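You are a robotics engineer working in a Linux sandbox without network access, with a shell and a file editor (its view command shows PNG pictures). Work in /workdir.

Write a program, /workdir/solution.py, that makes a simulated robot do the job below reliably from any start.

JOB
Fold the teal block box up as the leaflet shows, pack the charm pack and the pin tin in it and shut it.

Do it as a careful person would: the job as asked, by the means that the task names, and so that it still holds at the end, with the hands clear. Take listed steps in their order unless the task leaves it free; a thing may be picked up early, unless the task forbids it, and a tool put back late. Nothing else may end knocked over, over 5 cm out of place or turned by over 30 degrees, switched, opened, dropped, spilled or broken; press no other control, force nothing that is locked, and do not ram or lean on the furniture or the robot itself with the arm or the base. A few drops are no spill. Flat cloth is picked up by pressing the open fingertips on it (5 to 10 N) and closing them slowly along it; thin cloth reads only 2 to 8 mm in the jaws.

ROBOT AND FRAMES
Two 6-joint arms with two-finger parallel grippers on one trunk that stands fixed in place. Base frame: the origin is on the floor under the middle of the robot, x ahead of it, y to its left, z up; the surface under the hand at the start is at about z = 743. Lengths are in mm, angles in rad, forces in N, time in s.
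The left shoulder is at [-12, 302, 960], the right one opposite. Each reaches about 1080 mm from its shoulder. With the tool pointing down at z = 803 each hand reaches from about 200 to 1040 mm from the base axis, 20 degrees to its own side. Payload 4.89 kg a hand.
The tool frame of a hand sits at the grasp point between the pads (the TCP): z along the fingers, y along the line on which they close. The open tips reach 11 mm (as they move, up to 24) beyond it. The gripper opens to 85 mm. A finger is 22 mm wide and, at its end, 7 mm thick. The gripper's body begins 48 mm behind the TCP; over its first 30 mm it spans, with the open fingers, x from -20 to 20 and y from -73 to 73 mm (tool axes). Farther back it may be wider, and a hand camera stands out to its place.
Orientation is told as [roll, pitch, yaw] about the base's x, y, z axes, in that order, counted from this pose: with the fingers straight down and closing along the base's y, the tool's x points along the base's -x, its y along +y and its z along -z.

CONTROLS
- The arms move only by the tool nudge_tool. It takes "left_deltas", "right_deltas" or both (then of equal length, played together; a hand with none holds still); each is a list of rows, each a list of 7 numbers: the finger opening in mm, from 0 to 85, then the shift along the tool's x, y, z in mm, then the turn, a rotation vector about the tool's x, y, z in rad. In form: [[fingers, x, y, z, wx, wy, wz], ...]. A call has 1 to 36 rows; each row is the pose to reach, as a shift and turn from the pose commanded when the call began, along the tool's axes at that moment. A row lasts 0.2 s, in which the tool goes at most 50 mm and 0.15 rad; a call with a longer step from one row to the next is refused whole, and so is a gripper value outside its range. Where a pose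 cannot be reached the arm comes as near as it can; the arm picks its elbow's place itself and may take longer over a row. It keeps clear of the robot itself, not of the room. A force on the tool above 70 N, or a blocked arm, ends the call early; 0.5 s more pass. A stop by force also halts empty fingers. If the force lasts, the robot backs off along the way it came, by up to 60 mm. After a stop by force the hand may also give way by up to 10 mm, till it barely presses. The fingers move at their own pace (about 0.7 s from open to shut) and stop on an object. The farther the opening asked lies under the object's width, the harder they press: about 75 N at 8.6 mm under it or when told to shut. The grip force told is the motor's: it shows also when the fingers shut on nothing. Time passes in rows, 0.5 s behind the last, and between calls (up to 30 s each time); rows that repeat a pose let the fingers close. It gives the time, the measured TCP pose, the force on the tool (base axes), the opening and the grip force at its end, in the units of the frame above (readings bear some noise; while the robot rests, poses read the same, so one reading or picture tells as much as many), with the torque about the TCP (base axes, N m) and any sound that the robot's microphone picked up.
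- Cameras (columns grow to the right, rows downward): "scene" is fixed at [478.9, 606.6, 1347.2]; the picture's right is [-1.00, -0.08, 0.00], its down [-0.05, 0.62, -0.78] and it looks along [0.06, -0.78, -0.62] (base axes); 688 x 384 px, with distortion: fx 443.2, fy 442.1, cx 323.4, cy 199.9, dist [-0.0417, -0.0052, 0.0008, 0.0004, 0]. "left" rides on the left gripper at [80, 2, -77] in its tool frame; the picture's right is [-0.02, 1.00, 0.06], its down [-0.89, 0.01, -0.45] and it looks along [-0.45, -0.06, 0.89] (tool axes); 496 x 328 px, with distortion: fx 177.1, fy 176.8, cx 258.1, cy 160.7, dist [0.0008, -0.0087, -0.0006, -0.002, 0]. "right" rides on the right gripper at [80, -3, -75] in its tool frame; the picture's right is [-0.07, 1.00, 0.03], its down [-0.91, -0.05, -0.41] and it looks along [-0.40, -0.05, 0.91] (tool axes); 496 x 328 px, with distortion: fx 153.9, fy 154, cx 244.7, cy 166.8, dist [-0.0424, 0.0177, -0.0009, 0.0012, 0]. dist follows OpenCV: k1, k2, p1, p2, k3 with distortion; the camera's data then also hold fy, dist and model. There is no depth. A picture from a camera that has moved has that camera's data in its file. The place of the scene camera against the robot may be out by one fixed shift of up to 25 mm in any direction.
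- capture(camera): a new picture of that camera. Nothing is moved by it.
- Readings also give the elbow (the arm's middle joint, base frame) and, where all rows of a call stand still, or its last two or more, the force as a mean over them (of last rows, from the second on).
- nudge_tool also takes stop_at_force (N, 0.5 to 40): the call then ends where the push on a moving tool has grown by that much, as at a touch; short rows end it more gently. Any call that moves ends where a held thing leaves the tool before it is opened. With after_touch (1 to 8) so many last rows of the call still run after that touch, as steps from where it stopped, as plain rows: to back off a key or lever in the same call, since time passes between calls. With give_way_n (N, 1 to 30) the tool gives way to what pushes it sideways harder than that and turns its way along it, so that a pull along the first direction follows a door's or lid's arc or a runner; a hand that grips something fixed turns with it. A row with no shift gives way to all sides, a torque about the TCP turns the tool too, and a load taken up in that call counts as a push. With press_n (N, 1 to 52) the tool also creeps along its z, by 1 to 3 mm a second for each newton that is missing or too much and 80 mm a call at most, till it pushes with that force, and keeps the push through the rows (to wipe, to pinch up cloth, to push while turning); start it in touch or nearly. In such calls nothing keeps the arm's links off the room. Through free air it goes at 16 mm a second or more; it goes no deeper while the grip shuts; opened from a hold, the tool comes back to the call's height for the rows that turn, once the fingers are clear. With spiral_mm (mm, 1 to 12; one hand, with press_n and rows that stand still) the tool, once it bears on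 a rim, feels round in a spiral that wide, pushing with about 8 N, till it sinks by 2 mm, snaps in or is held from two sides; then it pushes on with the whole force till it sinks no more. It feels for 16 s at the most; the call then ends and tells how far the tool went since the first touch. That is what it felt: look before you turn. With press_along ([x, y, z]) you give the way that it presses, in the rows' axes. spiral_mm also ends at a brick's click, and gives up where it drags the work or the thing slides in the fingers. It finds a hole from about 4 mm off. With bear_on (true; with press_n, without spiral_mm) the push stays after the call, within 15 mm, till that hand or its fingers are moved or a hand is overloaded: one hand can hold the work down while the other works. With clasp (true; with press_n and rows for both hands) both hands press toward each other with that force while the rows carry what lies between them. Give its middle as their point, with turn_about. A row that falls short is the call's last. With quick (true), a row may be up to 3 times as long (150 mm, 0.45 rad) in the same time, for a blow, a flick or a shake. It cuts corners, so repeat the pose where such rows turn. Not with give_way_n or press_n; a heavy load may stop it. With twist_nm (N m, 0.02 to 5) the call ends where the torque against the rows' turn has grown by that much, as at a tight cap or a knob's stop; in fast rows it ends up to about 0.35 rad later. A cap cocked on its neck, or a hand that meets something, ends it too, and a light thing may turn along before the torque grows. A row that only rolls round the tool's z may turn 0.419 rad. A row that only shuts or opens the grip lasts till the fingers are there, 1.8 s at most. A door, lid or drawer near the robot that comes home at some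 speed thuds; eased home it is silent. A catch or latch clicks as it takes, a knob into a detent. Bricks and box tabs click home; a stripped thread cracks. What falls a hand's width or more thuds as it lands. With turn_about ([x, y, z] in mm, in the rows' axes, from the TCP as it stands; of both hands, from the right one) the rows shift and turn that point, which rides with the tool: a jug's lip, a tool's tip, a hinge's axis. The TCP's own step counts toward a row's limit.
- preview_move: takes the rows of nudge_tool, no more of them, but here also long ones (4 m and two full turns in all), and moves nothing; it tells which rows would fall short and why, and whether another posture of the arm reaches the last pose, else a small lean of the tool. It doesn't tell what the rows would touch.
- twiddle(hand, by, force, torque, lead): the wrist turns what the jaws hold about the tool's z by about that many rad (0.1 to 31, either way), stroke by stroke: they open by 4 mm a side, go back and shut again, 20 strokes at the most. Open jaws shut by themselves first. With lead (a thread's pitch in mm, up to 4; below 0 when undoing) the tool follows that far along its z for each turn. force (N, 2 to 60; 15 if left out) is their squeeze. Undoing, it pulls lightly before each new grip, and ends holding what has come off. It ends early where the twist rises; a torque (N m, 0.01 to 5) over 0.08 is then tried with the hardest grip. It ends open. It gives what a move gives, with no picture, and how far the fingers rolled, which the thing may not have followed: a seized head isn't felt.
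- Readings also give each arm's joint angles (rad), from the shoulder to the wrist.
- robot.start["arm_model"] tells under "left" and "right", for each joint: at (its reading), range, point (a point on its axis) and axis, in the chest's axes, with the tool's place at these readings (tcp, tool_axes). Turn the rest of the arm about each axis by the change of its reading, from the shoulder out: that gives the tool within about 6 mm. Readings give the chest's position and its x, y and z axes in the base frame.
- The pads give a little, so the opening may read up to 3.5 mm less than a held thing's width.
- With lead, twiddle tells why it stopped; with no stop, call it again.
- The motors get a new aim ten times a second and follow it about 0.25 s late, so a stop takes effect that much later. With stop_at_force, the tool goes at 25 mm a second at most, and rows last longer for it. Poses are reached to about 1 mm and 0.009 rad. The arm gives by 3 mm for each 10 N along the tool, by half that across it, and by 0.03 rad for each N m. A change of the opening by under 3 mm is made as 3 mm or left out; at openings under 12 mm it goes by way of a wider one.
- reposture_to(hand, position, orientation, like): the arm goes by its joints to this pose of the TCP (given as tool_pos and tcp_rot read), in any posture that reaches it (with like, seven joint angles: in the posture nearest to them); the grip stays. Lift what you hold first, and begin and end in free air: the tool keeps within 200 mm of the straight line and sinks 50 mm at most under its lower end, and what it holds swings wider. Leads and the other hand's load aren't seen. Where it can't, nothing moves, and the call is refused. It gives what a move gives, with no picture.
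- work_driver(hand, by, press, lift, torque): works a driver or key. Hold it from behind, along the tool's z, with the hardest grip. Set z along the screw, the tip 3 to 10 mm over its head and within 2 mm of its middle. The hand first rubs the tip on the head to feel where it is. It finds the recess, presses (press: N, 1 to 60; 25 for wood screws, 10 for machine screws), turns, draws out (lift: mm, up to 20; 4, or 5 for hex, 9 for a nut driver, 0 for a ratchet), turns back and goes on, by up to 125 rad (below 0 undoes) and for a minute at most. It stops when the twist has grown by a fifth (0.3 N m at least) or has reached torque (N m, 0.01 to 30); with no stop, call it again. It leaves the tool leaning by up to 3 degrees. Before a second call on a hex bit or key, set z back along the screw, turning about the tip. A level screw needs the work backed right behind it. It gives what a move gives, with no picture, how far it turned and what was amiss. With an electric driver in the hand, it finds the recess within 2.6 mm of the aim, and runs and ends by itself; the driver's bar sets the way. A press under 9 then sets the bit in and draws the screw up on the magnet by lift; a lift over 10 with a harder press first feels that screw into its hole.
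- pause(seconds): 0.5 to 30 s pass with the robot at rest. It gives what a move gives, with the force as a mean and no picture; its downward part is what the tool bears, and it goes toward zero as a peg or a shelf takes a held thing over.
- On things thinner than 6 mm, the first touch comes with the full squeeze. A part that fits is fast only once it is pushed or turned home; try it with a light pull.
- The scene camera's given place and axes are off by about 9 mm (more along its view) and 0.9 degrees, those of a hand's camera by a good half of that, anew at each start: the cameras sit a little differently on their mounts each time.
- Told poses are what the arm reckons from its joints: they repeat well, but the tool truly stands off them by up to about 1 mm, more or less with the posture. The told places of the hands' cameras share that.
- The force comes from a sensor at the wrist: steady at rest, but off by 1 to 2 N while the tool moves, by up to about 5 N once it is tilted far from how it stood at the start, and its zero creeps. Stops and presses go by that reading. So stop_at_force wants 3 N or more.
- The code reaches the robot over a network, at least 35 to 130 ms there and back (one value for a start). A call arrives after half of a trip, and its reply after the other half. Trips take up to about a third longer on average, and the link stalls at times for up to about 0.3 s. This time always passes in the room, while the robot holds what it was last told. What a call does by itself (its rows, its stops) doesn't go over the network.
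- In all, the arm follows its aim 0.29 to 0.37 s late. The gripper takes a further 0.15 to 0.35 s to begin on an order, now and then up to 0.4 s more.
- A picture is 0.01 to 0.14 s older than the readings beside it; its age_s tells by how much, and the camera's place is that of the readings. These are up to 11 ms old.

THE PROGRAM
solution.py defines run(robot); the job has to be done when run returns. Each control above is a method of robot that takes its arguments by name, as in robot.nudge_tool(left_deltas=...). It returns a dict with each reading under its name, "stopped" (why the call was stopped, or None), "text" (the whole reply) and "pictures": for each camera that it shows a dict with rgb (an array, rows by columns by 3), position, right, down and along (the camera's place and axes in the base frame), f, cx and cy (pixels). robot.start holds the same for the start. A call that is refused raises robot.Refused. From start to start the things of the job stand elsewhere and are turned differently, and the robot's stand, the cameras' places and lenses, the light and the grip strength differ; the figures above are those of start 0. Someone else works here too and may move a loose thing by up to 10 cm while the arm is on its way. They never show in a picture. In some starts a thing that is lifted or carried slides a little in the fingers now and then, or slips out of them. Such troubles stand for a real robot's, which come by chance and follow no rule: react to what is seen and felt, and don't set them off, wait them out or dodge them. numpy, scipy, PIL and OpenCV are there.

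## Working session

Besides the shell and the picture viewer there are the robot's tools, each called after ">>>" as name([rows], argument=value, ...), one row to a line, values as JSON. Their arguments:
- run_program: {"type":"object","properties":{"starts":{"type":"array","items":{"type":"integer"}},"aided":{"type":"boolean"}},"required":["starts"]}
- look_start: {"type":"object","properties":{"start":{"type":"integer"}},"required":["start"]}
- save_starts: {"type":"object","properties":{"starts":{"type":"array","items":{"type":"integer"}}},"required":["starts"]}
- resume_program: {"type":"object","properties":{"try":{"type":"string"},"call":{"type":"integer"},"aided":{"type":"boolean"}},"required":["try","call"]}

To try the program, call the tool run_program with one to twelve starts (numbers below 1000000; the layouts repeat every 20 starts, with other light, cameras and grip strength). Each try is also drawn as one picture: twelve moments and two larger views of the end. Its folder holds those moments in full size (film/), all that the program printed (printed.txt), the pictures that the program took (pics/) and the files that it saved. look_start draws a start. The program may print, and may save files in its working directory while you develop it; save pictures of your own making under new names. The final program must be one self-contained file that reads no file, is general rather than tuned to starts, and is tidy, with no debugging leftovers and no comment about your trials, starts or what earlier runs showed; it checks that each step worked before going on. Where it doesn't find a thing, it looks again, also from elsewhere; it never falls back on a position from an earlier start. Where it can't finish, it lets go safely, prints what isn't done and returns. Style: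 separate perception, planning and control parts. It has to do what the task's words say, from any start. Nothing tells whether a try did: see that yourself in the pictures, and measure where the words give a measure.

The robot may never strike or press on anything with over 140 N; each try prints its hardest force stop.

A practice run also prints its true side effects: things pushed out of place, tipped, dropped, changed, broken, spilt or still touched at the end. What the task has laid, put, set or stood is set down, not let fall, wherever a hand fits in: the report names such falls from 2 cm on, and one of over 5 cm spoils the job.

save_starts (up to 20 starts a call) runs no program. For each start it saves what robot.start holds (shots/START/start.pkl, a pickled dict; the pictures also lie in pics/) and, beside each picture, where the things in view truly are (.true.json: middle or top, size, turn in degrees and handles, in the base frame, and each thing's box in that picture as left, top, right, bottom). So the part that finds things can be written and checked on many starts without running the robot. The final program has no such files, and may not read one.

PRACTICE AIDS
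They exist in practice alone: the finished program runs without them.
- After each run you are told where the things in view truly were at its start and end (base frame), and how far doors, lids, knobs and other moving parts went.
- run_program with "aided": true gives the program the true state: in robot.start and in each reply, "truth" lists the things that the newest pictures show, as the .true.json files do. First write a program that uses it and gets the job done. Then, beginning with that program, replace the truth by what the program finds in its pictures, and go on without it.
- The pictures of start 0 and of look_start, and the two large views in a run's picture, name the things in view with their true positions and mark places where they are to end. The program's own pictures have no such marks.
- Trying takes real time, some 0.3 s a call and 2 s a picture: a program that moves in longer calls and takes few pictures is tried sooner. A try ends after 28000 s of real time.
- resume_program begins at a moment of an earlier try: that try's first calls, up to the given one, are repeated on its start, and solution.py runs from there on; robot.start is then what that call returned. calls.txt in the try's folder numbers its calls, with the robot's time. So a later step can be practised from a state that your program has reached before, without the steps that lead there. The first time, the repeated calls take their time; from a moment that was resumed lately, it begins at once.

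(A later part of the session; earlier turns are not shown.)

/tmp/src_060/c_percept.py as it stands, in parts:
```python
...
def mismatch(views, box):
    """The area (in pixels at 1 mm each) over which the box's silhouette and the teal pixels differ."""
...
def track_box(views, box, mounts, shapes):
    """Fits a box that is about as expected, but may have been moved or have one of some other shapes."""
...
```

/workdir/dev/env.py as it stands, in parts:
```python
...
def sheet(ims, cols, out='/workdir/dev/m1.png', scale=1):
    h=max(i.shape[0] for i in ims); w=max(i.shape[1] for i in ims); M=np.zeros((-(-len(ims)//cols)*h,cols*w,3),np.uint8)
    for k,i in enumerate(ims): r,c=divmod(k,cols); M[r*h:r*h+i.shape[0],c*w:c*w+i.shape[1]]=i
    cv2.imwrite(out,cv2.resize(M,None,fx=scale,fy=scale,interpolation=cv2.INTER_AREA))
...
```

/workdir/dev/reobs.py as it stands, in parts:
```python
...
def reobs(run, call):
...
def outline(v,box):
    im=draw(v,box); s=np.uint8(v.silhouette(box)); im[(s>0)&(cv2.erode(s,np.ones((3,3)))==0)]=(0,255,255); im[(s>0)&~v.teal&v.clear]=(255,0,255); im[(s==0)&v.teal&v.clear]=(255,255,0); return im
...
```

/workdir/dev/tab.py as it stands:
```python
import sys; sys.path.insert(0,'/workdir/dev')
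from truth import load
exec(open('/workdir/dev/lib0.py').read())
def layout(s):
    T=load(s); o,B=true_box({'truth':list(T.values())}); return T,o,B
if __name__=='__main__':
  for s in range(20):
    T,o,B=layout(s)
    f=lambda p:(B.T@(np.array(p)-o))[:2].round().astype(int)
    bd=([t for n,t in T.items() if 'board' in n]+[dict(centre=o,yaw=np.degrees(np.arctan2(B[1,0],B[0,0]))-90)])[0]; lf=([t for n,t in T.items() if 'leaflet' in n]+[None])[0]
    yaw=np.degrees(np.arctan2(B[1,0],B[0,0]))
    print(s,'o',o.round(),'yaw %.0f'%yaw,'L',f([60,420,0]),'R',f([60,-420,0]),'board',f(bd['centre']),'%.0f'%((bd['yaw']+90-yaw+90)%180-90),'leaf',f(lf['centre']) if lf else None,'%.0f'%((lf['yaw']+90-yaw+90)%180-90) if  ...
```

```bash
cd /workdir && wc -l src/*.py && cat dev/lg.sh && cat dev/reobs.py && ls runs | tail -15
```

```text
   78 src/a_geom.py
  235 src/b_model.py
  300 src/c_percept.py
  659 src/d_plan.py
  141 src/e_control.py
  431 src/f_job.py
 1844 total
#!/bin/bash
# lg.sh [run prefix] [from step] [to step]
d=$(ls -d /workdir/runs/$1* | tail -1); awk -v a=${2:-0} -v b=${3:-99} '/^STEP/{s=$2} s>=a&&s<=b' $d/log.txt | sed -E 's/ +/ /g; s/\[ /[/g; s/ \]/]/g; s/ lag[0-4]\.[0-9]//g; s/row [0-9]+ \((left|right) hand\): //' | python3 -c "
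import sys,re
for l in sys.stdin:
    if re.match(r' \d+ t',l): l=re.sub(r'\[[^\]]*\]',lambda m:'['+' '.join(str(round(float(x))) for x in m.group(0)[1:-1].split())+']',l); l=re.sub(r' F \[-?[01] -?[01] -?[01]\]','',l); l=re.sub(r' t\d+','',l,count=1)
    print(l.rstrip()[:170])"
"""reobs.py run call : redo an observation offline and draw it"""
exec(open('/workdir/dev/env.py').read()); import json
def reobs(run, call):
    D=glob.glob(f'/workdir/runs/{run}*')[0]; d=pickle.load(open(D+'/states.pkl','rb'))
    i=[s[0]+3 for s in d['seen']].index(call); n,box,a,rep,m=d['seen'][i]; m=Mounts(*m)
    arms={h:Arm(d['start'],h) for h in HANDS}; best=None
    F={c:sorted(glob.glob(D+f'/pics/*_{c}.png')) for c in CAMERAS}
    caps=[int(l.split()[0].rstrip(':.')) for l in open(D+'/calls.txt') if 'capture' in l and l.split()[0].rstrip(':.').isdigit()]
    k=(caps.index(call)-len(caps))//3
    pics={c:{**json.load(open(F[c][k][:-4]+'.json')),'rgb':cv2.imread(F[c][k])[:,:,::-1]} for c in CAMERAS}
    box=Box(box).changed(a[0] if a and a[0] else {})
    return mkviews(arms,rep,pics,m),box,m,(a[1] if len(a)>1 else ())
def outline(v,box):
    im=draw(v,box); s=np.uint8(v.silhouette(box)); im[(s>0)&(cv2.erode(s,np.ones((3,3)))==0)]=(0,255,255); im[(s>0)&~v.teal&v.clear]=(255,0,255); im[(s==0)&v.teal&v.clear]=(255,255,0); return im
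if __name__=='__main__':
    views,box,m,o=reobs(sys.argv[1],int(sys.argv[2])); f=track_box(views,box,m,()); g=track_box(views,box,m,o)
    print(f.match,[round(mismatch([v],f.box)) for v in views],g.match,[round(mismatch([v],g.box)) for v in views])
    sheet([outline(v,f.box)[:328,:496] for v in views],3)
057_start219
058_start215
059_start215
060_start300
060_start301
060_start302
060_start303
060_start304
060_start305
060_start306
060_start307
060_start308
060_start312
060_start316
060_start318
```

```bash
cd /workdir && cat src/f_job.py
```

```text
# ---------------------------------------------------------------------------------- the job

BENCH = vec(600, 0, 750)
TRIES = 3
OPEN_LIDS = ([{'back': back, 'lid': lid, 'flap': 55} for back, lid in product(range(8, 70, 12), range(1, 50, 12))]
             + [{'back': 85, 'lid': lid} for lid in range(55, 90, 8)])
SPRUNG_WALL = {'front': 48, 'top': 44, 'inner': 30}
FRONT_WALLS = [{'front': front, 'top': top, 'inner': inner}
               for (front, top), inner in product(((0, 0), (42, 10), (50, 44)), range(0, 80, 12))]
LIFTS = ((15, 6), (19, 2.5), (23, 4))    # the push, and how far beside the edge the fingers feel for the board


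class Job:
    """The steps of the job, with what is known of the box as they go."""

    def __init__(self, robot):
        self.rig = Rig(robot)
        self.box = Box.flat(*BENCH, 0)
        self.planner = Planner(self.rig.arms, Frame(BENCH, np.eye(3)))
        self.doubts = ()    # other shapes that the box may have been left in by the step at hand
        self.pinning = None
        self.packed = []

    def steps(self):
        sides = ((-1, 'left'), (1, 'right'))
        yield 'find the blank', self.survey
        for su, side in sides:
            yield f'fold up the {side} side', partial(self.fold_side, su)
        for (sv, end), (su, side) in product(((1, 'back'), (-1, 'front')), sides):
            yield f'fold in the {side} {end} ear', partial(self.fold_ear, ('ear', su, sv))
        yield 'roll the front wall over and lock it', self.roll_front_wall
        yield 'fold up the back wall', self.fold_back_wall
        for su, side in sides:
            yield f'fold the {side} wing of the lid', partial(self.fold_wing, su)
        yield 'fold the flap of the lid', partial(self.fold_flap, 100, 55)
        yield 'pack the first of the two items', self.pack_next
        yield 'pack the second item', self.pack_next
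        yield 'shut the box', self.shut

    # ------------------------------------------------------------------ looking

    def survey(self):
        """Finds the blank, the board and its height, and how the cameras sit on their mounts."""
        views = self.rig.views()
        box = find_box(views, Box.flat(*BENCH, 0), 550, range(0, 360, 3))
        if box is None:
            self.travel(self.planner.lookouts(BENCH + 120 * UP, 0))
            raise StepFailed('the blank is not seen')
        self.box = fit_box(views, box, dict(x=20, y=20, z=10, yaw=5), TOLD_MOUNTS, WIDE_RADII).box
        self.planner.board = find_board(views, self.box)
        views = []
        for roll in (-1.5, 1.5):
            self.travel(self.planner.lookouts(self.box.frame()((0, 70, 0)), roll))
            views += self.rig.views()
        fit = fit_box(views, self.box, dict(x=10, y=10, z=8, yaw=3), TOLD_MOUNTS, WIDE_RADII)
        if fit.match < 0.8:
            raise StepFailed('the pictures of the blank do not agree')
        self.box = fit.box
        self.box = fit.box.changed({'z': self.feel_bottom() - CARD})
        self.box, self.rig.mounts, _ = fit_box(views, self.box, dict(x=5, y=5, yaw=2), TOLD_MOUNTS, WIDE_RADII)
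        self.planner.board = find_board(views, self.box)
        for kind in (PACK, TIN):
            self.look_for(kind, views, self.planner.board.origin, BOARD_REACH)

    def feel_bottom(self):
        """The height of the card in the middle of the bottom."""
        middle = self.box.frame()((0, 0, CARD + tip_length(0)))
        hand = min(HANDS, key=lambda hand: np.linalg.norm(self.rig.arms[hand].base - middle))
        hover = self.planner.above(hand, middle + UP * HOVER, 0.5)
        self.travel({hand: hover, OTHER[hand]: self.planner.park(OTHER[hand])})
        self.rig.move(hand, [shifted(hover, UP * (12 - HOVER))] * 2, step=25)
        touched = self.rig.feel(hand, [shifted(hover, UP * (-12 - HOVER))], 3, step=1.5)
        height = tip_of(self.rig.aims[hand])[2]
        self.rig.rise(hand, HOVER)
        if not touched:
            raise StepFailed('the blank is not felt')
        return height

    def observe(self, expected=None):
        """Updates the box from new pictures. It should have the expected angles now, but may have others."""
        views = self.rig.views()
        self.box = self.box.changed(expected or {})
        fit = track_box(views, self.box, self.rig.mounts, self.doubts)
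        if fit.match < 0.45:
            raise StepFailed('the box does not look as it should')
        self.box = fit.box
        return views

    def look_for(self, kind, views, middle, reach):
        self.planner.items.pop(kind, None)
        item = find_item(views, kind, middle, reach)
        if item:
            self.planner.items[kind] = item
        return item

    def locate(self, kind):
        """Where an item was last seen, or else where it is found from a few lookouts."""
        board = self.planner.board
        for along in (0, -220, 220):
            if kind not in self.planner.items:
                self.travel(self.planner.lookouts(board((0, along, 60)), 0))
                self.look_for(kind, self.rig.views(), board.origin, BOARD_REACH)
        if kind not in self.planner.items:
            raise StepFailed(f'the {kind.name} is not seen')
        return self.planner.items[kind]

    # ------------------------------------------------------------------ moving about the box

    def in_room(self, poses):
        return [placed(self.box.frame(), pose) for pose in poses]

    def move(self, hand, poses, step=40.0):
        self.rig.move(hand, self.in_room(poses), step)

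    def feel(self, hand, poses, force, step=5.0):
        return self.rig.feel(hand, self.in_room(poses), force, step)

    def tip(self, hand):
        return self.box.frame().local(tip_of(self.rig.pose(hand)))

    def force(self, hand):
        return self.rig.force(hand) @ self.box.frame().axes

    def travel(self, goals):
        for tracks in self.planner.routes(self.rig.aims, goals, self.box):
            self.rig.move_hands({hand: track + track[-1:] for hand, track in tracks.items()})
            self.rig.check_arrival(tracks)

    def approach(self, goals):
        """Brings the hands to poses in the box's frame. Gives whether the box has stayed in its place."""
        before = self.box.frame()
        self.travel({hand: placed(before, pose) for hand, pose in goals.items()})
        self.observe()
        return all(np.linalg.norm(self.box.frame()(pose.origin) - before(pose.origin)) < 15 for pose in goals.values())

    def get_ready(self, strokes):
        """Brings one hand over the start of the best stroke and pins the card with the other."""
        for _ in range(TRIES):
            _, hand, stroke, pin = self.planner.choose(self.box, strokes, self.rig.aims, self.pinning)
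            if pin is None:
                self.travel({hand: self.in_room(stroke.poses())[0]})
                return hand, stroke
            self.unpin()
            if self.approach({hand: stroke.poses()[0], OTHER[hand]: shifted(pin, UP * HOVER)}):
                self.pin(OTHER[hand], pin)
                return hand, stroke
        raise StepFailed('the box keeps moving')

    def pin(self, hand, pose):
        self.move(hand, [shifted(pose, UP * 3)], step=22)
        self.pinning, self.box['on_lid'] = hand, tip_of(pose)[1] > BACK_V
        if self.rig.bear_down(hand, 44) < 18:
            raise StepFailed('the card is not pinned')

    def unpin(self):
        hand, self.pinning, self.box['on_lid'] = self.pinning, None, False
        if hand:
            self.rig.rise(hand, HOVER + 15)

    def withdraw(self):
        """Sets down what the hands hold, and takes them up off the box."""
        self.pinning, self.box['on_lid'] = None, False
        for hand in HANDS:
            if self.rig.is_gripping(hand):
                self.rig.set_down(hand, 250)
            self.rig.rise(hand, max(10, HOVER + 10 - self.tip(hand)[2]))
        if self.doubts:
            self.observe()

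    # ------------------------------------------------------------------ folding

    def press_on_edge(self, hand, stroke, pose_at, force):
        """Moves the fingers' back against a panel's edge till it pushes back. Gives how deep they then aim."""
        free, depth, push = self.force(hand), -1.5, 0.0
        while push < force - 2 and depth < force * 0.7:
            depth += min(4, (force - push) * 0.35)
            self.move(hand, [pose_at(depth)], step=4)
            push = (self.force(hand) - free) @ stroke.outward
        return depth

    def lift_edge(self, hand, stroke):
        """Drags a flat panel's edge up by friction, so far that it will stay ajar."""
        for force, beside in LIFTS:
            self.move(hand, [stroke.at(stroke.length + beside, 5)] * 2, step=25)
            free, height = self.force(hand), -2.0
            if self.feel(hand, [stroke.at(stroke.length + beside, -3.5)], 3, step=1):
                height = self.tip(hand)[2] - stroke.floor
            else:
                self.move(hand, [stroke.at(stroke.length + beside, height)])
            depth = self.press_on_edge(hand, stroke, partial(stroke.lifting, height, 0), force)
            self.move(hand, [stroke.lifting(height, 28, depth), stroke.lifting(height, 46, depth - 1)])
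            if (self.force(hand) - free) @ stroke.outward > 3:
                return
            self.move(hand, [stroke.at(stroke.length + 11, 35), stroke.poses()[0]])
            self.observe()
        raise StepFailed('the edge of the card does not come up')

    def crease(self, strokes, force, expected):
        """Folds a panel over and lets it spring back. Gives the angle at which it rests."""
        hand, stroke = self.get_ready(strokes)
        before = {name: self.box[name] for name in expected}
        self.doubts = [expected] + [{**before, stroke.panel: angle} for angle in range(0, 70, 10)]
        if self.box[stroke.panel] < 18:
            self.lift_edge(hand, stroke)
        first = np.clip(self.box[stroke.panel], 16, 50)
        self.move(hand, [stroke.at(stroke.length + 11, 35)] * 2 + [stroke.carrying(first, -6)] * 2, step=25)
        depth = self.press_on_edge(hand, stroke, partial(stroke.carrying, first), 13)
        self.move(hand, stroke.fold(first, depth), step=12)
        if force:
            self.rig.press_down(hand, force)
        self.move(hand, stroke.ease() + stroke.poses()[:1] * 2)
        self.rig.resync(hand)
        self.observe(expected)
        return self.box[stroke.panel]

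    def fold_side(self, su):
        strokes = crease_strokes(('side', su), SIDE_EDGE - SIDE_U, 168, (0, -22, 22, -42, 42, -65, 65))
        if self.crease(strokes, 40, {('side', su): 85, ('ear', su, 1): -36, ('ear', su, -1): -36}) < 68:
            raise StepFailed('the side does not stand up')

    def fold_wing(self, su):
        if self.crease(crease_strokes(('wing', su), WING_EDGE - WING_U, 185, (255, 215)), 14, {('wing', su): 95}) < 80:
            raise StepFailed('the wing does not stand up')

    def fold_flap(self, angle, rest):
        if self.crease(crease_strokes('flap', FLAP_EDGE - FLAP_V, angle, (0, -35, 35)), 0, {'flap': rest}) < 0.7 * rest:
            raise StepFailed('the flap does not stand up')

    def fold_ear(self, panel):
        hand, stroke = self.get_ready(ear_strokes(panel, self.box))
        self.doubts = [{panel: angle} for angle in range(-40, 91, 10)]
        self.move(hand, stroke.sweep(), step=25)
        self.rig.set_width(hand, stroke.GAP)
        self.rig.set_width(hand, stroke.WIDTH)
        self.move(hand, stroke.leave() + stroke.leave()[-1:], step=20)
        self.observe({panel: 90})
        if self.box[panel] < 60:
            raise StepFailed('the ear still stands out')

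    def roll_front_wall(self):
        if self.box['front'] < 30:
            self.crease_front_wall()
        hand, stroke = self.get_ready(roll_strokes())
        if self.box['front'] < 30:
            raise StepFailed('the front wall does not come up')
        self.rig.sounds = ''
        self.move(hand, stroke.poses()[1:3], step=15)
        self.move(hand, stroke.rolling(), step=6)
        self.pinch_walls(hand)
        self.box = self.box.changed(TRAY)
        try:
            self.press_tabs_home(hand, stroke)
        finally:
            self.rig.set_width(hand, 24.0)
        self.rig.rise(OTHER[hand], OVER_RIM + 15)
        self.rig.set_width(hand, stroke.WIDTH)
        self.rig.move_hands({each: [shifted(self.rig.aims[each], UP * CARRY)] * 2 for each in HANDS}, step=25)
        if 'click' not in self.rig.sounds:
            self.box = self.box.changed({**SPRUNG_WALL, 'inner': 66})
            raise StepFailed('the tabs do not click home')
        self.doubts = ()
        self.observe()

    def crease_front_wall(self):
        """Stands the wall up and presses its top flat, then lets both spring back."""
        hand, stroke = self.get_ready(raise_strokes())
        self.doubts = FRONT_WALLS
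        if self.box['top'] + self.box['inner'] < 18:
            self.lift_edge(hand, stroke.opener)
            self.move(hand, stroke.opening(), step=25)
        self.move(hand, stroke.get_under(), step=25)
        self.move(hand, stroke.raising(), step=12)
        self.move(hand, stroke.flattening(), step=6)
        self.rig.press_down(hand, 34)
        self.rig.rise(hand, 30)
        self.move(hand, stroke.letting_go(), step=25)
        self.box = self.box.changed(SPRUNG_WALL)
        self.unpin()

    def pinch_walls(self, hand):
        """Squeezes the inner wall against the front wall, lifting it where its tabs drag on the bottom."""
        self.rig.set_width(hand, 4.0)
        for _ in range(6):
            if self.rig.pose(hand).width < 11:
                break
            self.rig.move(hand, [shifted(self.rig.aims[hand], UP * 2)] * 3)

    def press_tabs_home(self, hand, stroke):
        """The other hand bears on the wall's top; the tabs sink into their slots as this hand lets go."""
        self.unpin()
        press = self.planner.press_beside(hand, self.rig.aims[hand], self.box.frame(), stroke.presses)
        if not press:
            raise StepFailed('no hand can press on the front wall')
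        self.travel({OTHER[hand]: shifted(press, UP * OVER_RIM)})
        self.rig.move(OTHER[hand], [shifted(press, UP * 6)], step=20)
        self.rig.bear_down(OTHER[hand], 36)

    def fold_back_wall(self):
        """Swings the back wall up by the lid's flap, and lays the lid down again for its wings."""
        if self.box['flap'] < 20:
            self.fold_flap(56, 28)
        hand, stroke = self.get_ready(swing_strokes())
        self.doubts = [{'back': angle} for angle in range(1, 50, 6)]
        self.move(hand, [stroke.astride(35), stroke.astride(0)], step=20)
        self.rig.set_width(hand, 0.0)
        if not self.rig.is_gripping(hand):
            raise StepFailed('the flap is not between the fingers')
        self.move(hand, stroke.swing(), step=32)
        self.move(hand, stroke.swing()[::-1], step=32)
        self.rig.set_width(hand, stroke.WIDTH)
        self.move(hand, [stroke.astride(35), shifted(stroke.astride(35), UP * 80)], step=25)
        self.observe({'back': 7, 'flap': 35})

    # ------------------------------------------------------------------ packing

    def pack_next(self):
        """Packs the item that is harder to reach, since it has the lesser choice of places in the box."""
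        self.unpin()
        items = [self.locate(kind) for kind in (PACK, TIN) if kind not in self.packed]
        kind = max(items, key=lambda item: self.planner.choose_fetch(self.box, item, self.rig.aims).cost).kind
        hand, lean, grasp = self.reach_for(kind)
        self.pick_up(hand, kind, grasp)
        self.put_in(hand, kind, lean)
        self.packed.append(kind)

    def reach_for(self, kind):
        """Brings an open hand over an item. Gives the hand, its lean and the pose for the grasp."""
        for _ in range(TRIES):
            item = self.locate(kind)
            _, hand, yaw, lean, aside = self.planner.choose_fetch(self.box, item, self.rig.aims)
            grasp = self.planner.holding(item.foot, yaw, lean, kind.size)
            self.travel({hand: shifted(grasp, UP * CARRY)._replace(width=OPEN), OTHER[hand]: aside})
            seen = self.look_for(kind, self.rig.views(), item.foot, 140)
            if seen and np.linalg.norm(seen.foot - item.foot) < 12:
                yaw += (seen.yaw - item.yaw + 45) % 90 - 45
                return hand, lean, self.planner.holding(seen.foot, yaw, lean, kind.size)._replace(width=OPEN)
        raise StepFailed(f'the {kind.name} keeps moving')

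    def pick_up(self, hand, kind, grasp):
        self.rig.move(hand, [shifted(grasp, UP * 28)] * 2, step=25)
        self.rig.feel(hand, [shifted(grasp, UP * -22)], 4, step=4)
        if self.rig.aims[hand].origin[2] > grasp.origin[2]:
            raise StepFailed(f'the fingers do not get down beside the {kind.name}')
        self.rig.rise(hand, tip_length(kind.size) - tip_length(OPEN) + 4)
        self.rig.grip_lightly(hand, kind.size)
        self.rig.move(hand, [shifted(self.rig.aims[hand], UP * height) for height in (3, 7, 13, 23, CARRY)], step=20)
        if not self.rig.is_held_open(hand):
            raise StepFailed(f'the {kind.name} is not in the fingers')

    def put_in(self, hand, kind, lean):
        for _ in range(TRIES):
            place = self.planner.place_for(self.box, kind, hand, lean, self.rig.aims)[1]
            if place and self.approach({hand: shifted(place, UP * CARRY)._replace(width=self.rig.aims[hand].width)}):
                break
        else:
            raise StepFailed('the hand does not get over the box')
        self.move(hand, [shifted(place, UP * 18)._replace(width=self.rig.aims[hand].width)] * 2, step=15)
        self.rig.set_down(hand, 30)
        self.rig.rise(hand, CARRY + 20)
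        seen = self.look_for(kind, self.observe(), self.box.frame()(UP * CARD), 160)
        if not (seen and self.box.holds(seen.foot)):
            raise StepFailed(f'the {kind.name} is not seen in the box')

    # ------------------------------------------------------------------ shutting

    def shut(self):
        for _ in range(TRIES):
            rear, push, tuck = self.planner.choose_pushers(self.box)
            fore = OTHER[rear]
            if self.approach({rear: push.poses()[0], fore: tuck.poses()[0]}):
                break
        else:
            raise StepFailed('the box keeps moving')
        self.doubts = OPEN_LIDS
        self.bring_lid_over(rear, push, fore, tuck)
        self.tuck_flap_in(rear, push, fore, tuck)
        self.move(fore, [tuck.on_top(79)], step=5)
        self.feel(fore, [tuck.on_top(RIM - 12)], 22, step=4)
        is_down = self.tip(fore)[2] < RIM - 4
        self.move(rear, [push.behind_wall(20), push.behind_wall(30, HOVER + 20)])
        self.rig.rise(fore, HOVER)
        self.travel(self.planner.lookouts(self.box.frame().origin, 0))
        self.observe({'back': 88, 'lid': 94, 'flap': 88})
        if not is_down or self.box['back'] + self.box['lid'] < 170:
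            raise StepFailed('the lid does not stay down')

    def bring_lid_over(self, rear, push, fore, tuck):
        self.move(fore, [tuck.before_wall(12), tuck.before_wall(1)], step=20)
        self.move(rear, [push.behind_flap(45), push.behind_flap(14)], step=25)
        self.move(rear, [push.on_lid(*angles) for angles in push.ARC], step=18)
        self.move(fore, [tuck.before_wall(42), tuck.poses()[3]])
        self.move(rear, [push.on_lid(90, 60), push.on_lid(90, push.AJAR)], step=8)
        self.observe({'back': 90, 'lid': push.AJAR})
        if self.box['back'] + self.box['lid'] < 150:
            raise StepFailed('the lid has not come over')

    def tuck_flap_in(self, rear, push, fore, tuck):
        self.move(fore, [tuck.astride(push.AJAR, 62, 22)], step=20)
        self.move(fore, [tuck.astride(push.AJAR, 62)], step=6)
        self.move(rear, [push.on_lid(90, 55), push.behind_wall(35, 100), push.behind_wall(35), push.behind_wall(10)])
        self.move(rear, [push.behind_wall(0)], step=5)
        for flap in (116, 128, 138):
            self.move(fore, tuck.bending(flap), step=3)
            if not self.feel(fore, tuck.lowering(flap), 8, step=3):
                return
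        raise StepFailed('the flap does not go in behind the front wall')


def attempt(job, step):
    """Does a step, anew if need be. Gives why it failed, or None."""
    job.doubts = ()
    for _ in range(TRIES):
        try:
            return step()
        except StepFailed as failure:
            reason = failure
        with suppress(StepFailed):
            job.withdraw()
    return reason


def run(robot):
    job = Job(robot)
    steps = list(job.steps())
    for index, (name, step) in enumerate(steps):
        reason = attempt(job, step)
        if reason:
            print(f'Could not {name}: {reason}.')
            print('Not done: ' + '; '.join(name for name, _ in steps[index:]) + '.')
            return
    print('The box is folded, packed and shut.')
```

```bash
cd /workdir && cat src/c_percept.py
```

```text
# ---------------------------------------------------------------------------------- perception

def read_pose(reply, hand):
    axes = Rotation.from_euler('xyz', reply[hand + '_tcp_rot']).as_matrix() @ TOOL_AT_ZERO
    return Pose(vec(reply[hand + '_tool_pos']), axes, float(np.clip(reply[hand + '_width'], 0, OPEN)))


class View:
    """An undistorted picture, with its camera and the pixels that the robot doesn't hide."""

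    NEAREST = 25.0

    def __init__(self, name, picture, mount, robot_balls):
        self.name = name
        self.lens = np.array([[picture['f'], 0, picture['cx']],
                              [0, picture.get('fy', picture['f']), picture['cy']], [0, 0, 1]])
        self.told = Frame(vec(picture['position']), Rotation.from_matrix(
            np.c_[picture['right'], picture['down'], picture['along']]).as_matrix())
        self.remount(mount)
        rgb = np.ascontiguousarray(picture['rgb'], np.float32)
        self.shape = rgb.shape[:2]
        maps = cv2.initUndistortRectifyMap(self.lens, vec(picture.get('dist', np.zeros(5))), None,
                                           self.lens, self.shape[::-1], cv2.CV_32FC1)
        self.rgb = cv2.GaussianBlur(cv2.remap(rgb, *maps, cv2.INTER_LINEAR), (0, 0), 0.7)
        covered = cv2.remap(np.ones(self.shape, np.float32), *maps, cv2.INTER_LINEAR) > 0.99
        self.clear = covered & ~self.hidden_by(robot_balls)
        red, green, blue = cv2.split(self.rgb)
        self.tealness = green - red
        self.teal = (self.tealness > 0.2 * (green + red) + 3) & (blue < 1.7 * green) & (blue > 0.6 * green)

    def remount(self, mount):
        """Corrects the camera's told place by a shift and a turn in its own axes."""
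        self.camera = self.told.then(Frame(mount[:3], turn(mount[3:])))

    @cached_property
    def colours(self):
        """Red, green and blue without the picture's colour cast; most of the bench is grey."""
        pixels = self.rgb[self.clear & ~self.teal] + 1
        tints = pixels / pixels.mean(1, keepdims=True)
        return cv2.split(self.rgb / np.median(np.vstack([np.ones(3), tints[np.ptp(tints, axis=1) < 0.3]]), axis=0))

    def rays(self, pixels):
        flat = (np.asarray(pixels, float) - self.lens[:2, 2]) / np.diag(self.lens)[:2]
        return unit(at_height(flat, 1.0)) @ self.camera.axes.T

    def hidden_by(self, balls):
        rows, columns = np.mgrid[1.5:self.shape[0]:4, 1.5:self.shape[1]:4]
        offsets = balls[:, :3] - self.camera.origin
        reach = np.sqrt(np.maximum(1, (offsets ** 2).sum(1) - (balls[:, 3] + 4) ** 2))
        hit = (self.rays(np.c_[columns.ravel(), rows.ravel()]) @ offsets.T > reach).any(1)
        hit = cv2.dilate(np.uint8(hit.reshape(rows.shape)), np.ones((3, 3), np.uint8))
        return cv2.resize(hit, self.shape[::-1], interpolation=cv2.INTER_NEAREST) > 0

    def project(self, points):
        """Pixels of points in the room; those behind the camera land far outside the picture."""
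        local = self.camera.local(points)
        depth = local[..., 2:]
        pixels = local[..., :2] / np.maximum(depth, 1) * np.diag(self.lens)[:2] + self.lens[:2, 2]
        return np.where(depth > self.NEAREST - 1, pixels, -1e4)

    def on_plane(self, pixels, z):
        rays = self.rays(pixels)
        return self.camera.origin + rays * ((z - self.camera.origin[2]) / np.minimum(rays[:, 2:], -1e-3))

    def sample(self, image, pixels):
        """An image's values at an array of pixels, and zero outside it."""
        pixels = np.float32(np.clip(pixels, -99, 9999))
        grid = pixels.reshape(len(pixels), -1, 2)
        return cv2.remap(np.float32(image), grid, None, cv2.INTER_LINEAR).reshape(pixels.shape[:-1])

    def render(self, polygons):
        """The pixels that flat polygons in the room cover."""
        mask = np.zeros(self.shape, np.uint8)
        for polygon in polygons:
            depth = self.camera.local(polygon)[:, 2] - self.NEAREST
            kept = []
            for a, b, da, db in zip(polygon, np.roll(polygon, -1, axis=0), depth, np.roll(depth, -1)):
                kept += [a] * int(da > 0) + ([a + (b - a) * da / (da - db)] if da * db < 0 else [])
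            if kept:
                cv2.fillPoly(mask, [np.int32(self.project(np.array(kept)) * 8)], 1, shift=3)
        return mask

    def face_heights(self, frames):
        """For each panel, the height in the flat blank of the face that is turned to the camera."""
        return {name: CARD * (frames[name].local(self.camera.origin)[2] > CARD / 2) for name in PANELS}

    def silhouette(self, box):
        frames = box.placements()
        heights = self.face_heights(frames)
        mask = self.render(frames[name](at_height(PANELS[name].outline, heights[name])) for name in PANELS)
        return cv2.morphologyEx(mask, cv2.MORPH_CLOSE, np.ones((3, 3), np.uint8)) > 0


def mismatch(views, box):
    """The area (in pixels at 1 mm each) over which the box's silhouette and the teal pixels differ."""
    total = 0.0
    for view in views:
        scale = min(2.0, np.linalg.norm(view.camera.origin - box.frame().origin) / view.lens[0, 0])
        total += scale ** 2 * np.count_nonzero((view.silhouette(box) ^ view.teal) & view.clear)
    return total


def search_plane(views, images, shape, middle, reach, yaws, cell):
    """Slides and turns a flat shape about a point of a level plane, on which the images are averaged.

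    The shape is a list of (polygon, sign), painted in turn. Its score is the mean value under its
    positive part less that under its negative part. Gives the best x, y, yaw and score.
    """
    half = int(max(np.linalg.norm(polygon, axis=1).max() for polygon, _ in shape) / cell) + 2
    slide = int(reach / cell)
    steps = cell * np.arange(-slide - half, slide + half + 1)
    points = middle + np.stack(np.meshgrid(steps, steps, [0]), axis=-1)[:, :, 0]
    votes, weight = 0, 1e-3
    for view, image in zip(views, images):
        pixels = view.project(points)
        seen = view.sample(view.clear, pixels)
        votes, weight = votes + seen * view.sample(image, pixels), weight + seen
    evidence = cv2.GaussianBlur(np.float32(votes / weight), (0, 0), 2.5 / cell)
    results = []
    for yaw in yaws:
        signs = np.zeros((2 * half + 1,) * 2, np.float32)
        for polygon, sign in shape:
            cells = polygon @ turn(UP * yaw)[:2, :2].T / cell + half
            cv2.fillPoly(signs, [np.int32(np.round(cells * 8))], sign, shift=3)
        kernel = np.float32((signs > 0) / np.sum(signs > 0) - (signs < 0) / max(1, np.sum(signs < 0)))
        _, score, _, place = cv2.minMaxLoc(cv2.matchTemplate(evidence, kernel, cv2.TM_CCORR))
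        results.append((*(middle[:2] + cell * (vec(place) - slide)), yaw, score))
    return max(results, key=lambda result: result[-1])


def find_box(views, box, reach, yaws):
    """The rough place of the box in its present shape, or None."""
    frames = box.changed({'x': 0, 'y': 0, 'yaw': 0}).placements()
    shape = [(frames[name](at_height(panel.outline, 0))[:, :2], 1) for name, panel in PANELS.items()]
    x, y, yaw, score = search_plane(views, [2.0 * view.teal - 1 for view in views], shape,
                                    box.frame().origin, reach, yaws, 6.0)
    return box.changed({'x': x, 'y': y, 'yaw': yaw}) if score > 0.5 else None


def find_board(views, box):
    """The frame of the board, from its purple edge: x runs across it, away from the robot."""
    purple = [(blue > 1.2 * green + 3) & (red > 1.03 * green) for red, green, blue in (view.colours for view in views)]
    rim = [(SQUARE * BOARD_HALF, 1), (SQUARE * (BOARD_HALF - 12), 0)]
    x, y, yaw, score = search_plane(views, purple, rim, box.frame().origin, 180, box['yaw'] + np.arange(-45, 46), 6.0)
    if score < 0.1:
        x, y, yaw = box['x'], box['y'], box['yaw']
    return Frame(vec(x, y, box['z']), turn(UP * (yaw if cos(yaw) > 0 else yaw + 180)))


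def item_pixels(view, kind):
    red, green, blue = view.colours
    if kind is TIN:
        return (green > 1.7 * blue + 4) & (red > 0.95 * green) & (red < 1.55 * green)
    return (red > 1.18 * green + 3) & (green < 1.35 * blue) & (blue < 1.15 * green)


def item_shape(kind):
    """The coloured part of an item's top, and its surround."""
    if kind is TIN:
        return [(CIRCLE * 0.8 * kind.size, -1), (CIRCLE * 0.5 * kind.size, 1)]
    return [(SQUARE * 0.72 * kind.size, -1), (SQUARE * 0.5 * kind.size, 1), (SQUARE * (0.19, 0.55) * kind.size, -1)]


def find_item(views, kind, middle, reach):
    """An item that lies within reach of a point of the board's plane, or None."""
    images, shape = [item_pixels(view, kind) for view in views], item_shape(kind)
    z = middle[2] + kind.height * (0.55 if kind is TIN else 1)
    x, y, yaw, _ = search_plane(views, images, shape, vec(middle[:2], z), reach,
                                [0] if kind is TIN else range(0, 180, 12), 4.0)
    sightings = []
    for view, image in zip(views, images):
        *place, score = search_plane([view], [image], shape, vec(x, y, z), 20,
                                     [0] if kind is TIN else yaw + np.arange(-14, 15, 2), 1.5)
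        ray = vec(x, y, z) - view.camera.origin
        blur = ray @ ray / max(1, -ray[2]) / view.lens[0, 0]
        sightings += [(blur - 6 * score, place)] * (score > 0.42)
    if not sightings:
        return None
    x, y, yaw = min(sightings)[1]
    return Item(kind, vec(x, y, middle[2]), yaw)


class EdgeMatch:
    """The points of the box's silhouette in one view, each matched with the nearest teal edge."""

    def __init__(self, view, box, radius):
        self.view = view
        frames = box.placements()
        heights = view.face_heights(frames)
        self.flat = {name: at_height(EDGES[name][0], heights[name]) for name in PANELS}
        self.kept = slice(None)
        points = self.points(frames)
        outward = np.vstack([at_height(EDGES[name][1], 0) @ frames[name].axes.T for name in PANELS])
        sideways = np.vstack([np.cross(UP, at_height(EDGES[name][1], 0)) @ frames[name].axes.T for name in PANELS])
        pixels = view.project(points)
        normals = unit((view.project(points + sideways) - pixels)[:, ::-1] * (1, -1) + 1e-9)
        normals *= np.sign(((view.project(points + outward) - pixels) * normals).sum(1))[:, None]
        scale = np.maximum(view.camera.local(points)[:, 2], 1) / view.lens[0, 0]

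        def along(image, offsets):
            return view.sample(image, pixels[:, None] + normals[:, None] * np.asarray(offsets)[..., None])

        model = view.silhouette(box)
        visible = ((along(model, [2.5, 4.5]) < 0.3).all(1) & (along(model, [-2, -4]) > 0.7).all(1)
                   & (along(view.clear, [-4, 0, 4]) > 0.99).all(1))
        offsets = np.arange(-40, 40.1, 0.5)
        teal = along(view.teal, offsets) > 0.5
        middles = offsets[:-1] + 0.25
        distance = np.where(teal[:, :-1] & ~teal[:, 1:], np.abs(middles), np.inf)
        shift = middles[distance.argmin(1)]
        window = np.arange(-3.5, 3.6, 0.5)
        for _ in range(2):
            profile = along(view.tealness, shift[:, None] + window)
            inside, outside = profile[:, :2].mean(1), profile[:, -2:].mean(1)
            share = np.clip((profile - outside[:, None]) / np.maximum(inside - outside, 1)[:, None], 0, 1)
            shift += np.clip(share.mean(1) - 0.5, -0.2, 0.2) * len(window) * 0.5
        self.kept = (visible & (distance.min(1) < 2 + radius / scale) & (inside - outside > 8)
                     & (along(view.clear, shift[:, None] + 3)[:, 0] > 0.99))
        self.expected = int(visible.sum())
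        self.normals, self.scale = normals[self.kept], scale[self.kept]
        self.found = (pixels + normals * shift[:, None])[self.kept]

    def points(self, frames):
        return np.vstack([frames[name](self.flat[name]) for name in PANELS])[self.kept]

    def errors(self, frames):
        """How far the model's points lie from their edges, in units of the expected scatter."""
        pixels = ((self.view.project(self.points(frames)) - self.found) * self.normals).sum(1)
        return pixels / np.hypot(0.4, 0.6 / self.scale)


Mounts = namedtuple('Mounts', 'values spread')
Fit = namedtuple('Fit', 'box mounts match')

WIDE_RADII = (25, 18, 12, 8, 5, 3, 3)
TOLD_MOUNTS = Mounts(np.zeros((3, 6)), np.diag(np.repeat((5, 0.5, 5, 0.5, 15, 1), 3)))


def fit_box(views, box, freedom, mounts, radii=(14, 8, 5, 3, 3)):
    """Fits the box, and the cameras' seats on their mounts, to the teal edges in some views.

    freedom gives the expected error of each value of the box that may change, and the columns of
    the mounts' spread are their independent errors. The match is the share of edges that fit.
    """
    count = len(freedom)
    prior = vec([box[key] for key in freedom], mounts.values.ravel())
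    spread = block_diag(np.diag(list(freedom.values())), mounts.spread)

    def apply(offset):
        values = prior + spread @ offset
        seats = values[count:].reshape(-1, 6)
        for view in views:
            view.remount(seats[CAMERAS.index(view.name)])
        return box.changed(dict(zip(freedom, values))), seats

    def errors(offset):
        frames = apply(offset)[0].placements()
        return np.hstack([match.errors(frames) for match in matches])

    offset, identity = np.zeros(len(prior)), np.eye(len(prior))
    for radius in radii:
        state = apply(offset)[0]
        matches = [EdgeMatch(view, state, radius) for view in views]
        residual = errors(offset)
        slopes = np.column_stack([(errors(offset + 0.01 * row) - residual) / 0.01 for row in identity])
        step = np.zeros(len(prior))
        for _ in range(6):
            weights = 0.25 / (1 + ((residual + slopes @ step) / (0.5 * radius)) ** 2)
            certainty = slopes.T * weights @ slopes + identity
            step = -np.linalg.solve(certainty, slopes.T * weights @ residual + offset)
        offset = offset + step
    match = np.count_nonzero(np.abs(errors(offset)) < 2.5) / max(40, sum(match.expected for match in matches))
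    variance = (spread @ np.linalg.solve(certainty, spread.T))[count:, count:] + (0.12 * TOLD_MOUNTS.spread) ** 2
    state, seats = apply(offset)
    return Fit(state, Mounts(seats, np.linalg.cholesky(variance)), match)


def track_box(views, box, mounts, shapes):
    """Fits a box that is about as expected, but may have been moved or have one of some other shapes."""
    def fitted(box, *radii):
        locked = TRAY if box['inner'] == TRAY['inner'] else {}
        loose = {name: 6.0 for name in PANELS if box[name] and name not in locked}
        fit = fit_box(views, box, {'x': 6.0, 'y': 6.0, 'yaw': 2.5, **loose}, mounts, *radii)
        return mismatch(views, fit.box), fit

    error, fit = fitted(box)
    if fit.match < 0.7:
        found = find_box(views, box, 160, box['yaw'] + np.arange(-60, 61, 3)) or box
        error, fit = max((error, fit), fitted(found, WIDE_RADII), key=lambda option: option[1].match)
    if shapes:
        for view in views:
            view.remount(mounts.values[CAMERAS.index(view.name)])
        place, shape = min(product((box, fit.box), shapes), key=lambda pair: mismatch(views, Box.changed(*pair)))
        rival_error, rival = fitted(place.changed(shape))
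        as_expected = rival.box.changed({name: fit.box[name] for name in shape})
        if rival_error < min(error, mismatch(views, as_expected)) - 150:
            fit = rival
    return fit
```

```bash
cd /workdir && bash dev/lg.sh 060_start308 3 3 | head -70; cat dev/env.py
```

```text
STEP 3 fold in the left back ear call 63
 64 l4 [-26 -1 104] lag19.3
 65 l16 [-169 125 98] w50.5/50 g0 r16 [-1 -35 108] F [0 1 -2]
 match 0.99 cpu 0.1
 OBS 68 err [0.4 -0.3 0.1] -0.2
 69 r5 [0 -34 11] F [0 2 -1]
 70 r4 [0 -34 7] F [8 8 35]
 71 r4 [0 -34 7] F [0 2 43]
 72 l13 [-78 54 32] w50.9/50 g0 ls=83 lbe=142
 73 l1 [-79 54 28] w12.5/12 g1 ls=88 lbe=167
 74 l1 [-78 54 32] w50.5/50 g0 ls=84 lbe=143
 75 l14 [-80 54 102] w50.2/50 g0 ls=88 lbe=88
 match 0.83 cpu 0.3
 OBS 78 err [-0.5 -0.1 0.1] -0.5 lbe 50/88
FAILED the ear still stands out
 79 l2 [-79 54 111] w50.2/50 g0
 80 r4 [1 -33 82] lag27.2
 match 0.99 cpu 0.4
 OBS 83 err [-0.3 -0.7 0.1] -0.4
 84 l4 [-132 126 100] w50.2/50 g0 r4 [0 -35 108] F [0 1 -2]
 match 1.00 cpu 0.4
 OBS 87 err [-0.1 -0.4 0.1] -0.3
 88 r5 [-1 -35 11]
 89 r4 [-1 -35 7] F [7 7 33]
 90 r4 [-1 -35 8] F [1 2 43]
 91 l11 [-78 53 32] w50.5/50 g0 ls=85 lbe=144
 92 l1 [-78 53 29] w10.3/12 g1 ls=90 lbe=170
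 93 l1 [-78 53 32] w50.5/50 g0 ls=84 lbe=144
 94 l14 [-79 53 103] w50.5/50 g0 ls=88 lbe=94
 match 0.83 cpu 0.4
 OBS 97 err [-0.2 -0.2 0.1] -0.2 lbe 50/94 lfe -35/-39
FAILED the ear still stands out
 98 l2 [-79 53 112] w50.5/50 g0
 99 r4 [0 -34 83] lag26.9
 match 0.98 cpu 0.4
 OBS 102 err [-0.2 -0.4 0.1] -0.2
 103 l4 [-132 126 99] w50.5/50 g0 r4 [0 -34 108] F [0 1 -2]
 match 0.99 cpu 0.4
 OBS 106 err [0.2 -0.1 0.1] -0.0
 107 r5 [0 -34 11]
 108 r4 [-1 -34 8] F [7 7 33]
 109 r4 [-1 -34 8] F [2 2 44]
 110 l11 [-78 54 32] w50.5/50 g0 ls=84 lbe=143
 111 l1 [-78 54 28] w12.2/12 g1 ls=88 lbe=167
 112 l1 [-78 54 31] w50.2/50 g0 ls=84 lbe=143
 113 l14 [-80 54 101] w50.2/50 g0 ls=88 lbe=96
 match 0.82 cpu 0.4
 OBS 116 err [-0.5 -0. 0.1] -0.3 lbe 50/96
FAILED the ear still stands out
 117 l2 [-79 54 112] w50.2/50 g0
 118 r4 [0 -33 82] lag27.3
 match 0.99 cpu 0.4
 OBS 121 err [-0.5 -0.7 0.1] -0.2
END err [-0.5 -0.7 0.1] -0.2
import sys, glob, pickle, time; sys.path.insert(0,'/workdir/dev')
from tab import layout
for f in sorted(glob.glob('/workdir/src/*.py')): exec(compile(open(f).read(),f,'exec'))
np.set_printoptions(suppress=True, precision=1, linewidth=220)
def start(s): return pickle.load(open(f'/workdir/shots/{s}/start.pkl','rb'))
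def mkviews(arms, rep, pics, mounts=None):
    return [View(n,p,np.zeros(6) if mounts is None else mounts.values[CAMERAS.index(n)],np.vstack([arms[h].balls(read_pose(rep,h),h!=n) for h in HANDS])) for n,p in pics.items()]
def draw(v, box=None, k=1):
    im=(255*(np.clip(v.rgb,0,255)/255)**.7).astype(np.uint8)[...,::-1].copy()
    im[~v.clear]=im[~v.clear]*.75+np.array([0,0,60])
    im=cv2.resize(im,None,fx=k,fy=k,interpolation=cv2.INTER_CUBIC)
    P=lambda p:tuple(np.int32((p+.5)*k))
    if box is not None:
        m=EdgeMatch(v,box,3); fr=box.placements(); e=m.errors(fr)
        for p,q in zip(v.project(m.points(fr)),e): cv2.circle(im,P(p),1 if k>1 else 0,(0,255,0) if abs(q)<2.5 else (0,0,255),-1)
    return im
def sheet(ims, cols, out='/workdir/dev/m1.png', scale=1):
    h=max(i.shape[0] for i in ims); w=max(i.shape[1] for i in ims); M=np.zeros((-(-len(ims)//cols)*h,cols*w,3),np.uint8)
    for k,i in enumerate(ims): r,c=divmod(k,cols); M[r*h:r*h+i.shape[0],c*w:c*w+i.shape[1]]=i
    cv2.imwrite(out,cv2.resize(M,None,fx=scale,fy=scale,interpolation=cv2.INTER_AREA))
import os
def setup(s):
    f=f'/workdir/dev/cache_{s}.pkl'; d=start(s); arms={h:Arm(d,h) for h in HANDS}
    if not os.path.exists(f):
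        views,fit=startfit(arms,d); pickle.dump((dict(fit.box),tuple(find_board(views,fit.box))),open(f,'wb'))
    box,bd=pickle.load(open(f,'rb'))
    return d,arms,Box(box,on_lid=False),Planner(arms,Frame(*bd))
def why(arms,box,strokes):
    for st in strokes:
        for h in HANDS:
            a=arms[h]; J=np.array([vec(a.solve(p.origin,p.axes[:,2])[0],a.roll(p)) for p in [placed(box.frame(),q) for q in st.poses()]])
            print('  ',h[0],'%.1f'%st.cost,'ok' if all(a.reaches(placed(box.frame(),q)) for q in st.poses()) else '--','q3 %.2f..%.2f q4 %.2f..%.2f q5 %.2f..%.2f q6'%(J[:,2].min(),J[:,2].max(),J[:,3].min(),J[:,3].max(),J[:,4].min(),J[:,4].max()),J[:,5].round(2).tolist())
def startfit(arms,d):
    views=mkviews(arms,d,d['pictures']); b=find_box(views,Box.flat(600,0,750,0),550,range(0,360,3))
    return views,fit_box(views,b,dict(x=20,y=20,z=10,yaw=5),TOLD_MOUNTS,(25,18,12,8,5,3,3))
```

```bash
cd /workdir && cat > dev/t7.py <<'E'
__name__='x'; exec(open('/workdir/dev/reobs.py').read())
views,box,m,o=reobs('060_start308',78)
f=track_box(views,box,m,()); g=track_box(views,box,m,o)
print(f.match,[round(mismatch([v],f.box)) for v in views],g.match,[round(mismatch([v],g.box)) for v in views], f.box[('ear',-1,1)], g.box[('ear',-1,1)])
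sheet([outline(v,b)[:328,:496] for b in (f.box,g.box) for v in views],3)
cv2.imwrite('/workdir/dev/m2.png',cv2.resize(np.uint8(views[0].rgb[...,::-1]),None,fx=2,fy=2))
E
python3 dev/t7.py
```

```text
0.8072916666666666 [25814, 8828, 1552] 0.8072916666666666 [25814, 8828, 1552] 89.18358501299346 89.18358501299346
```

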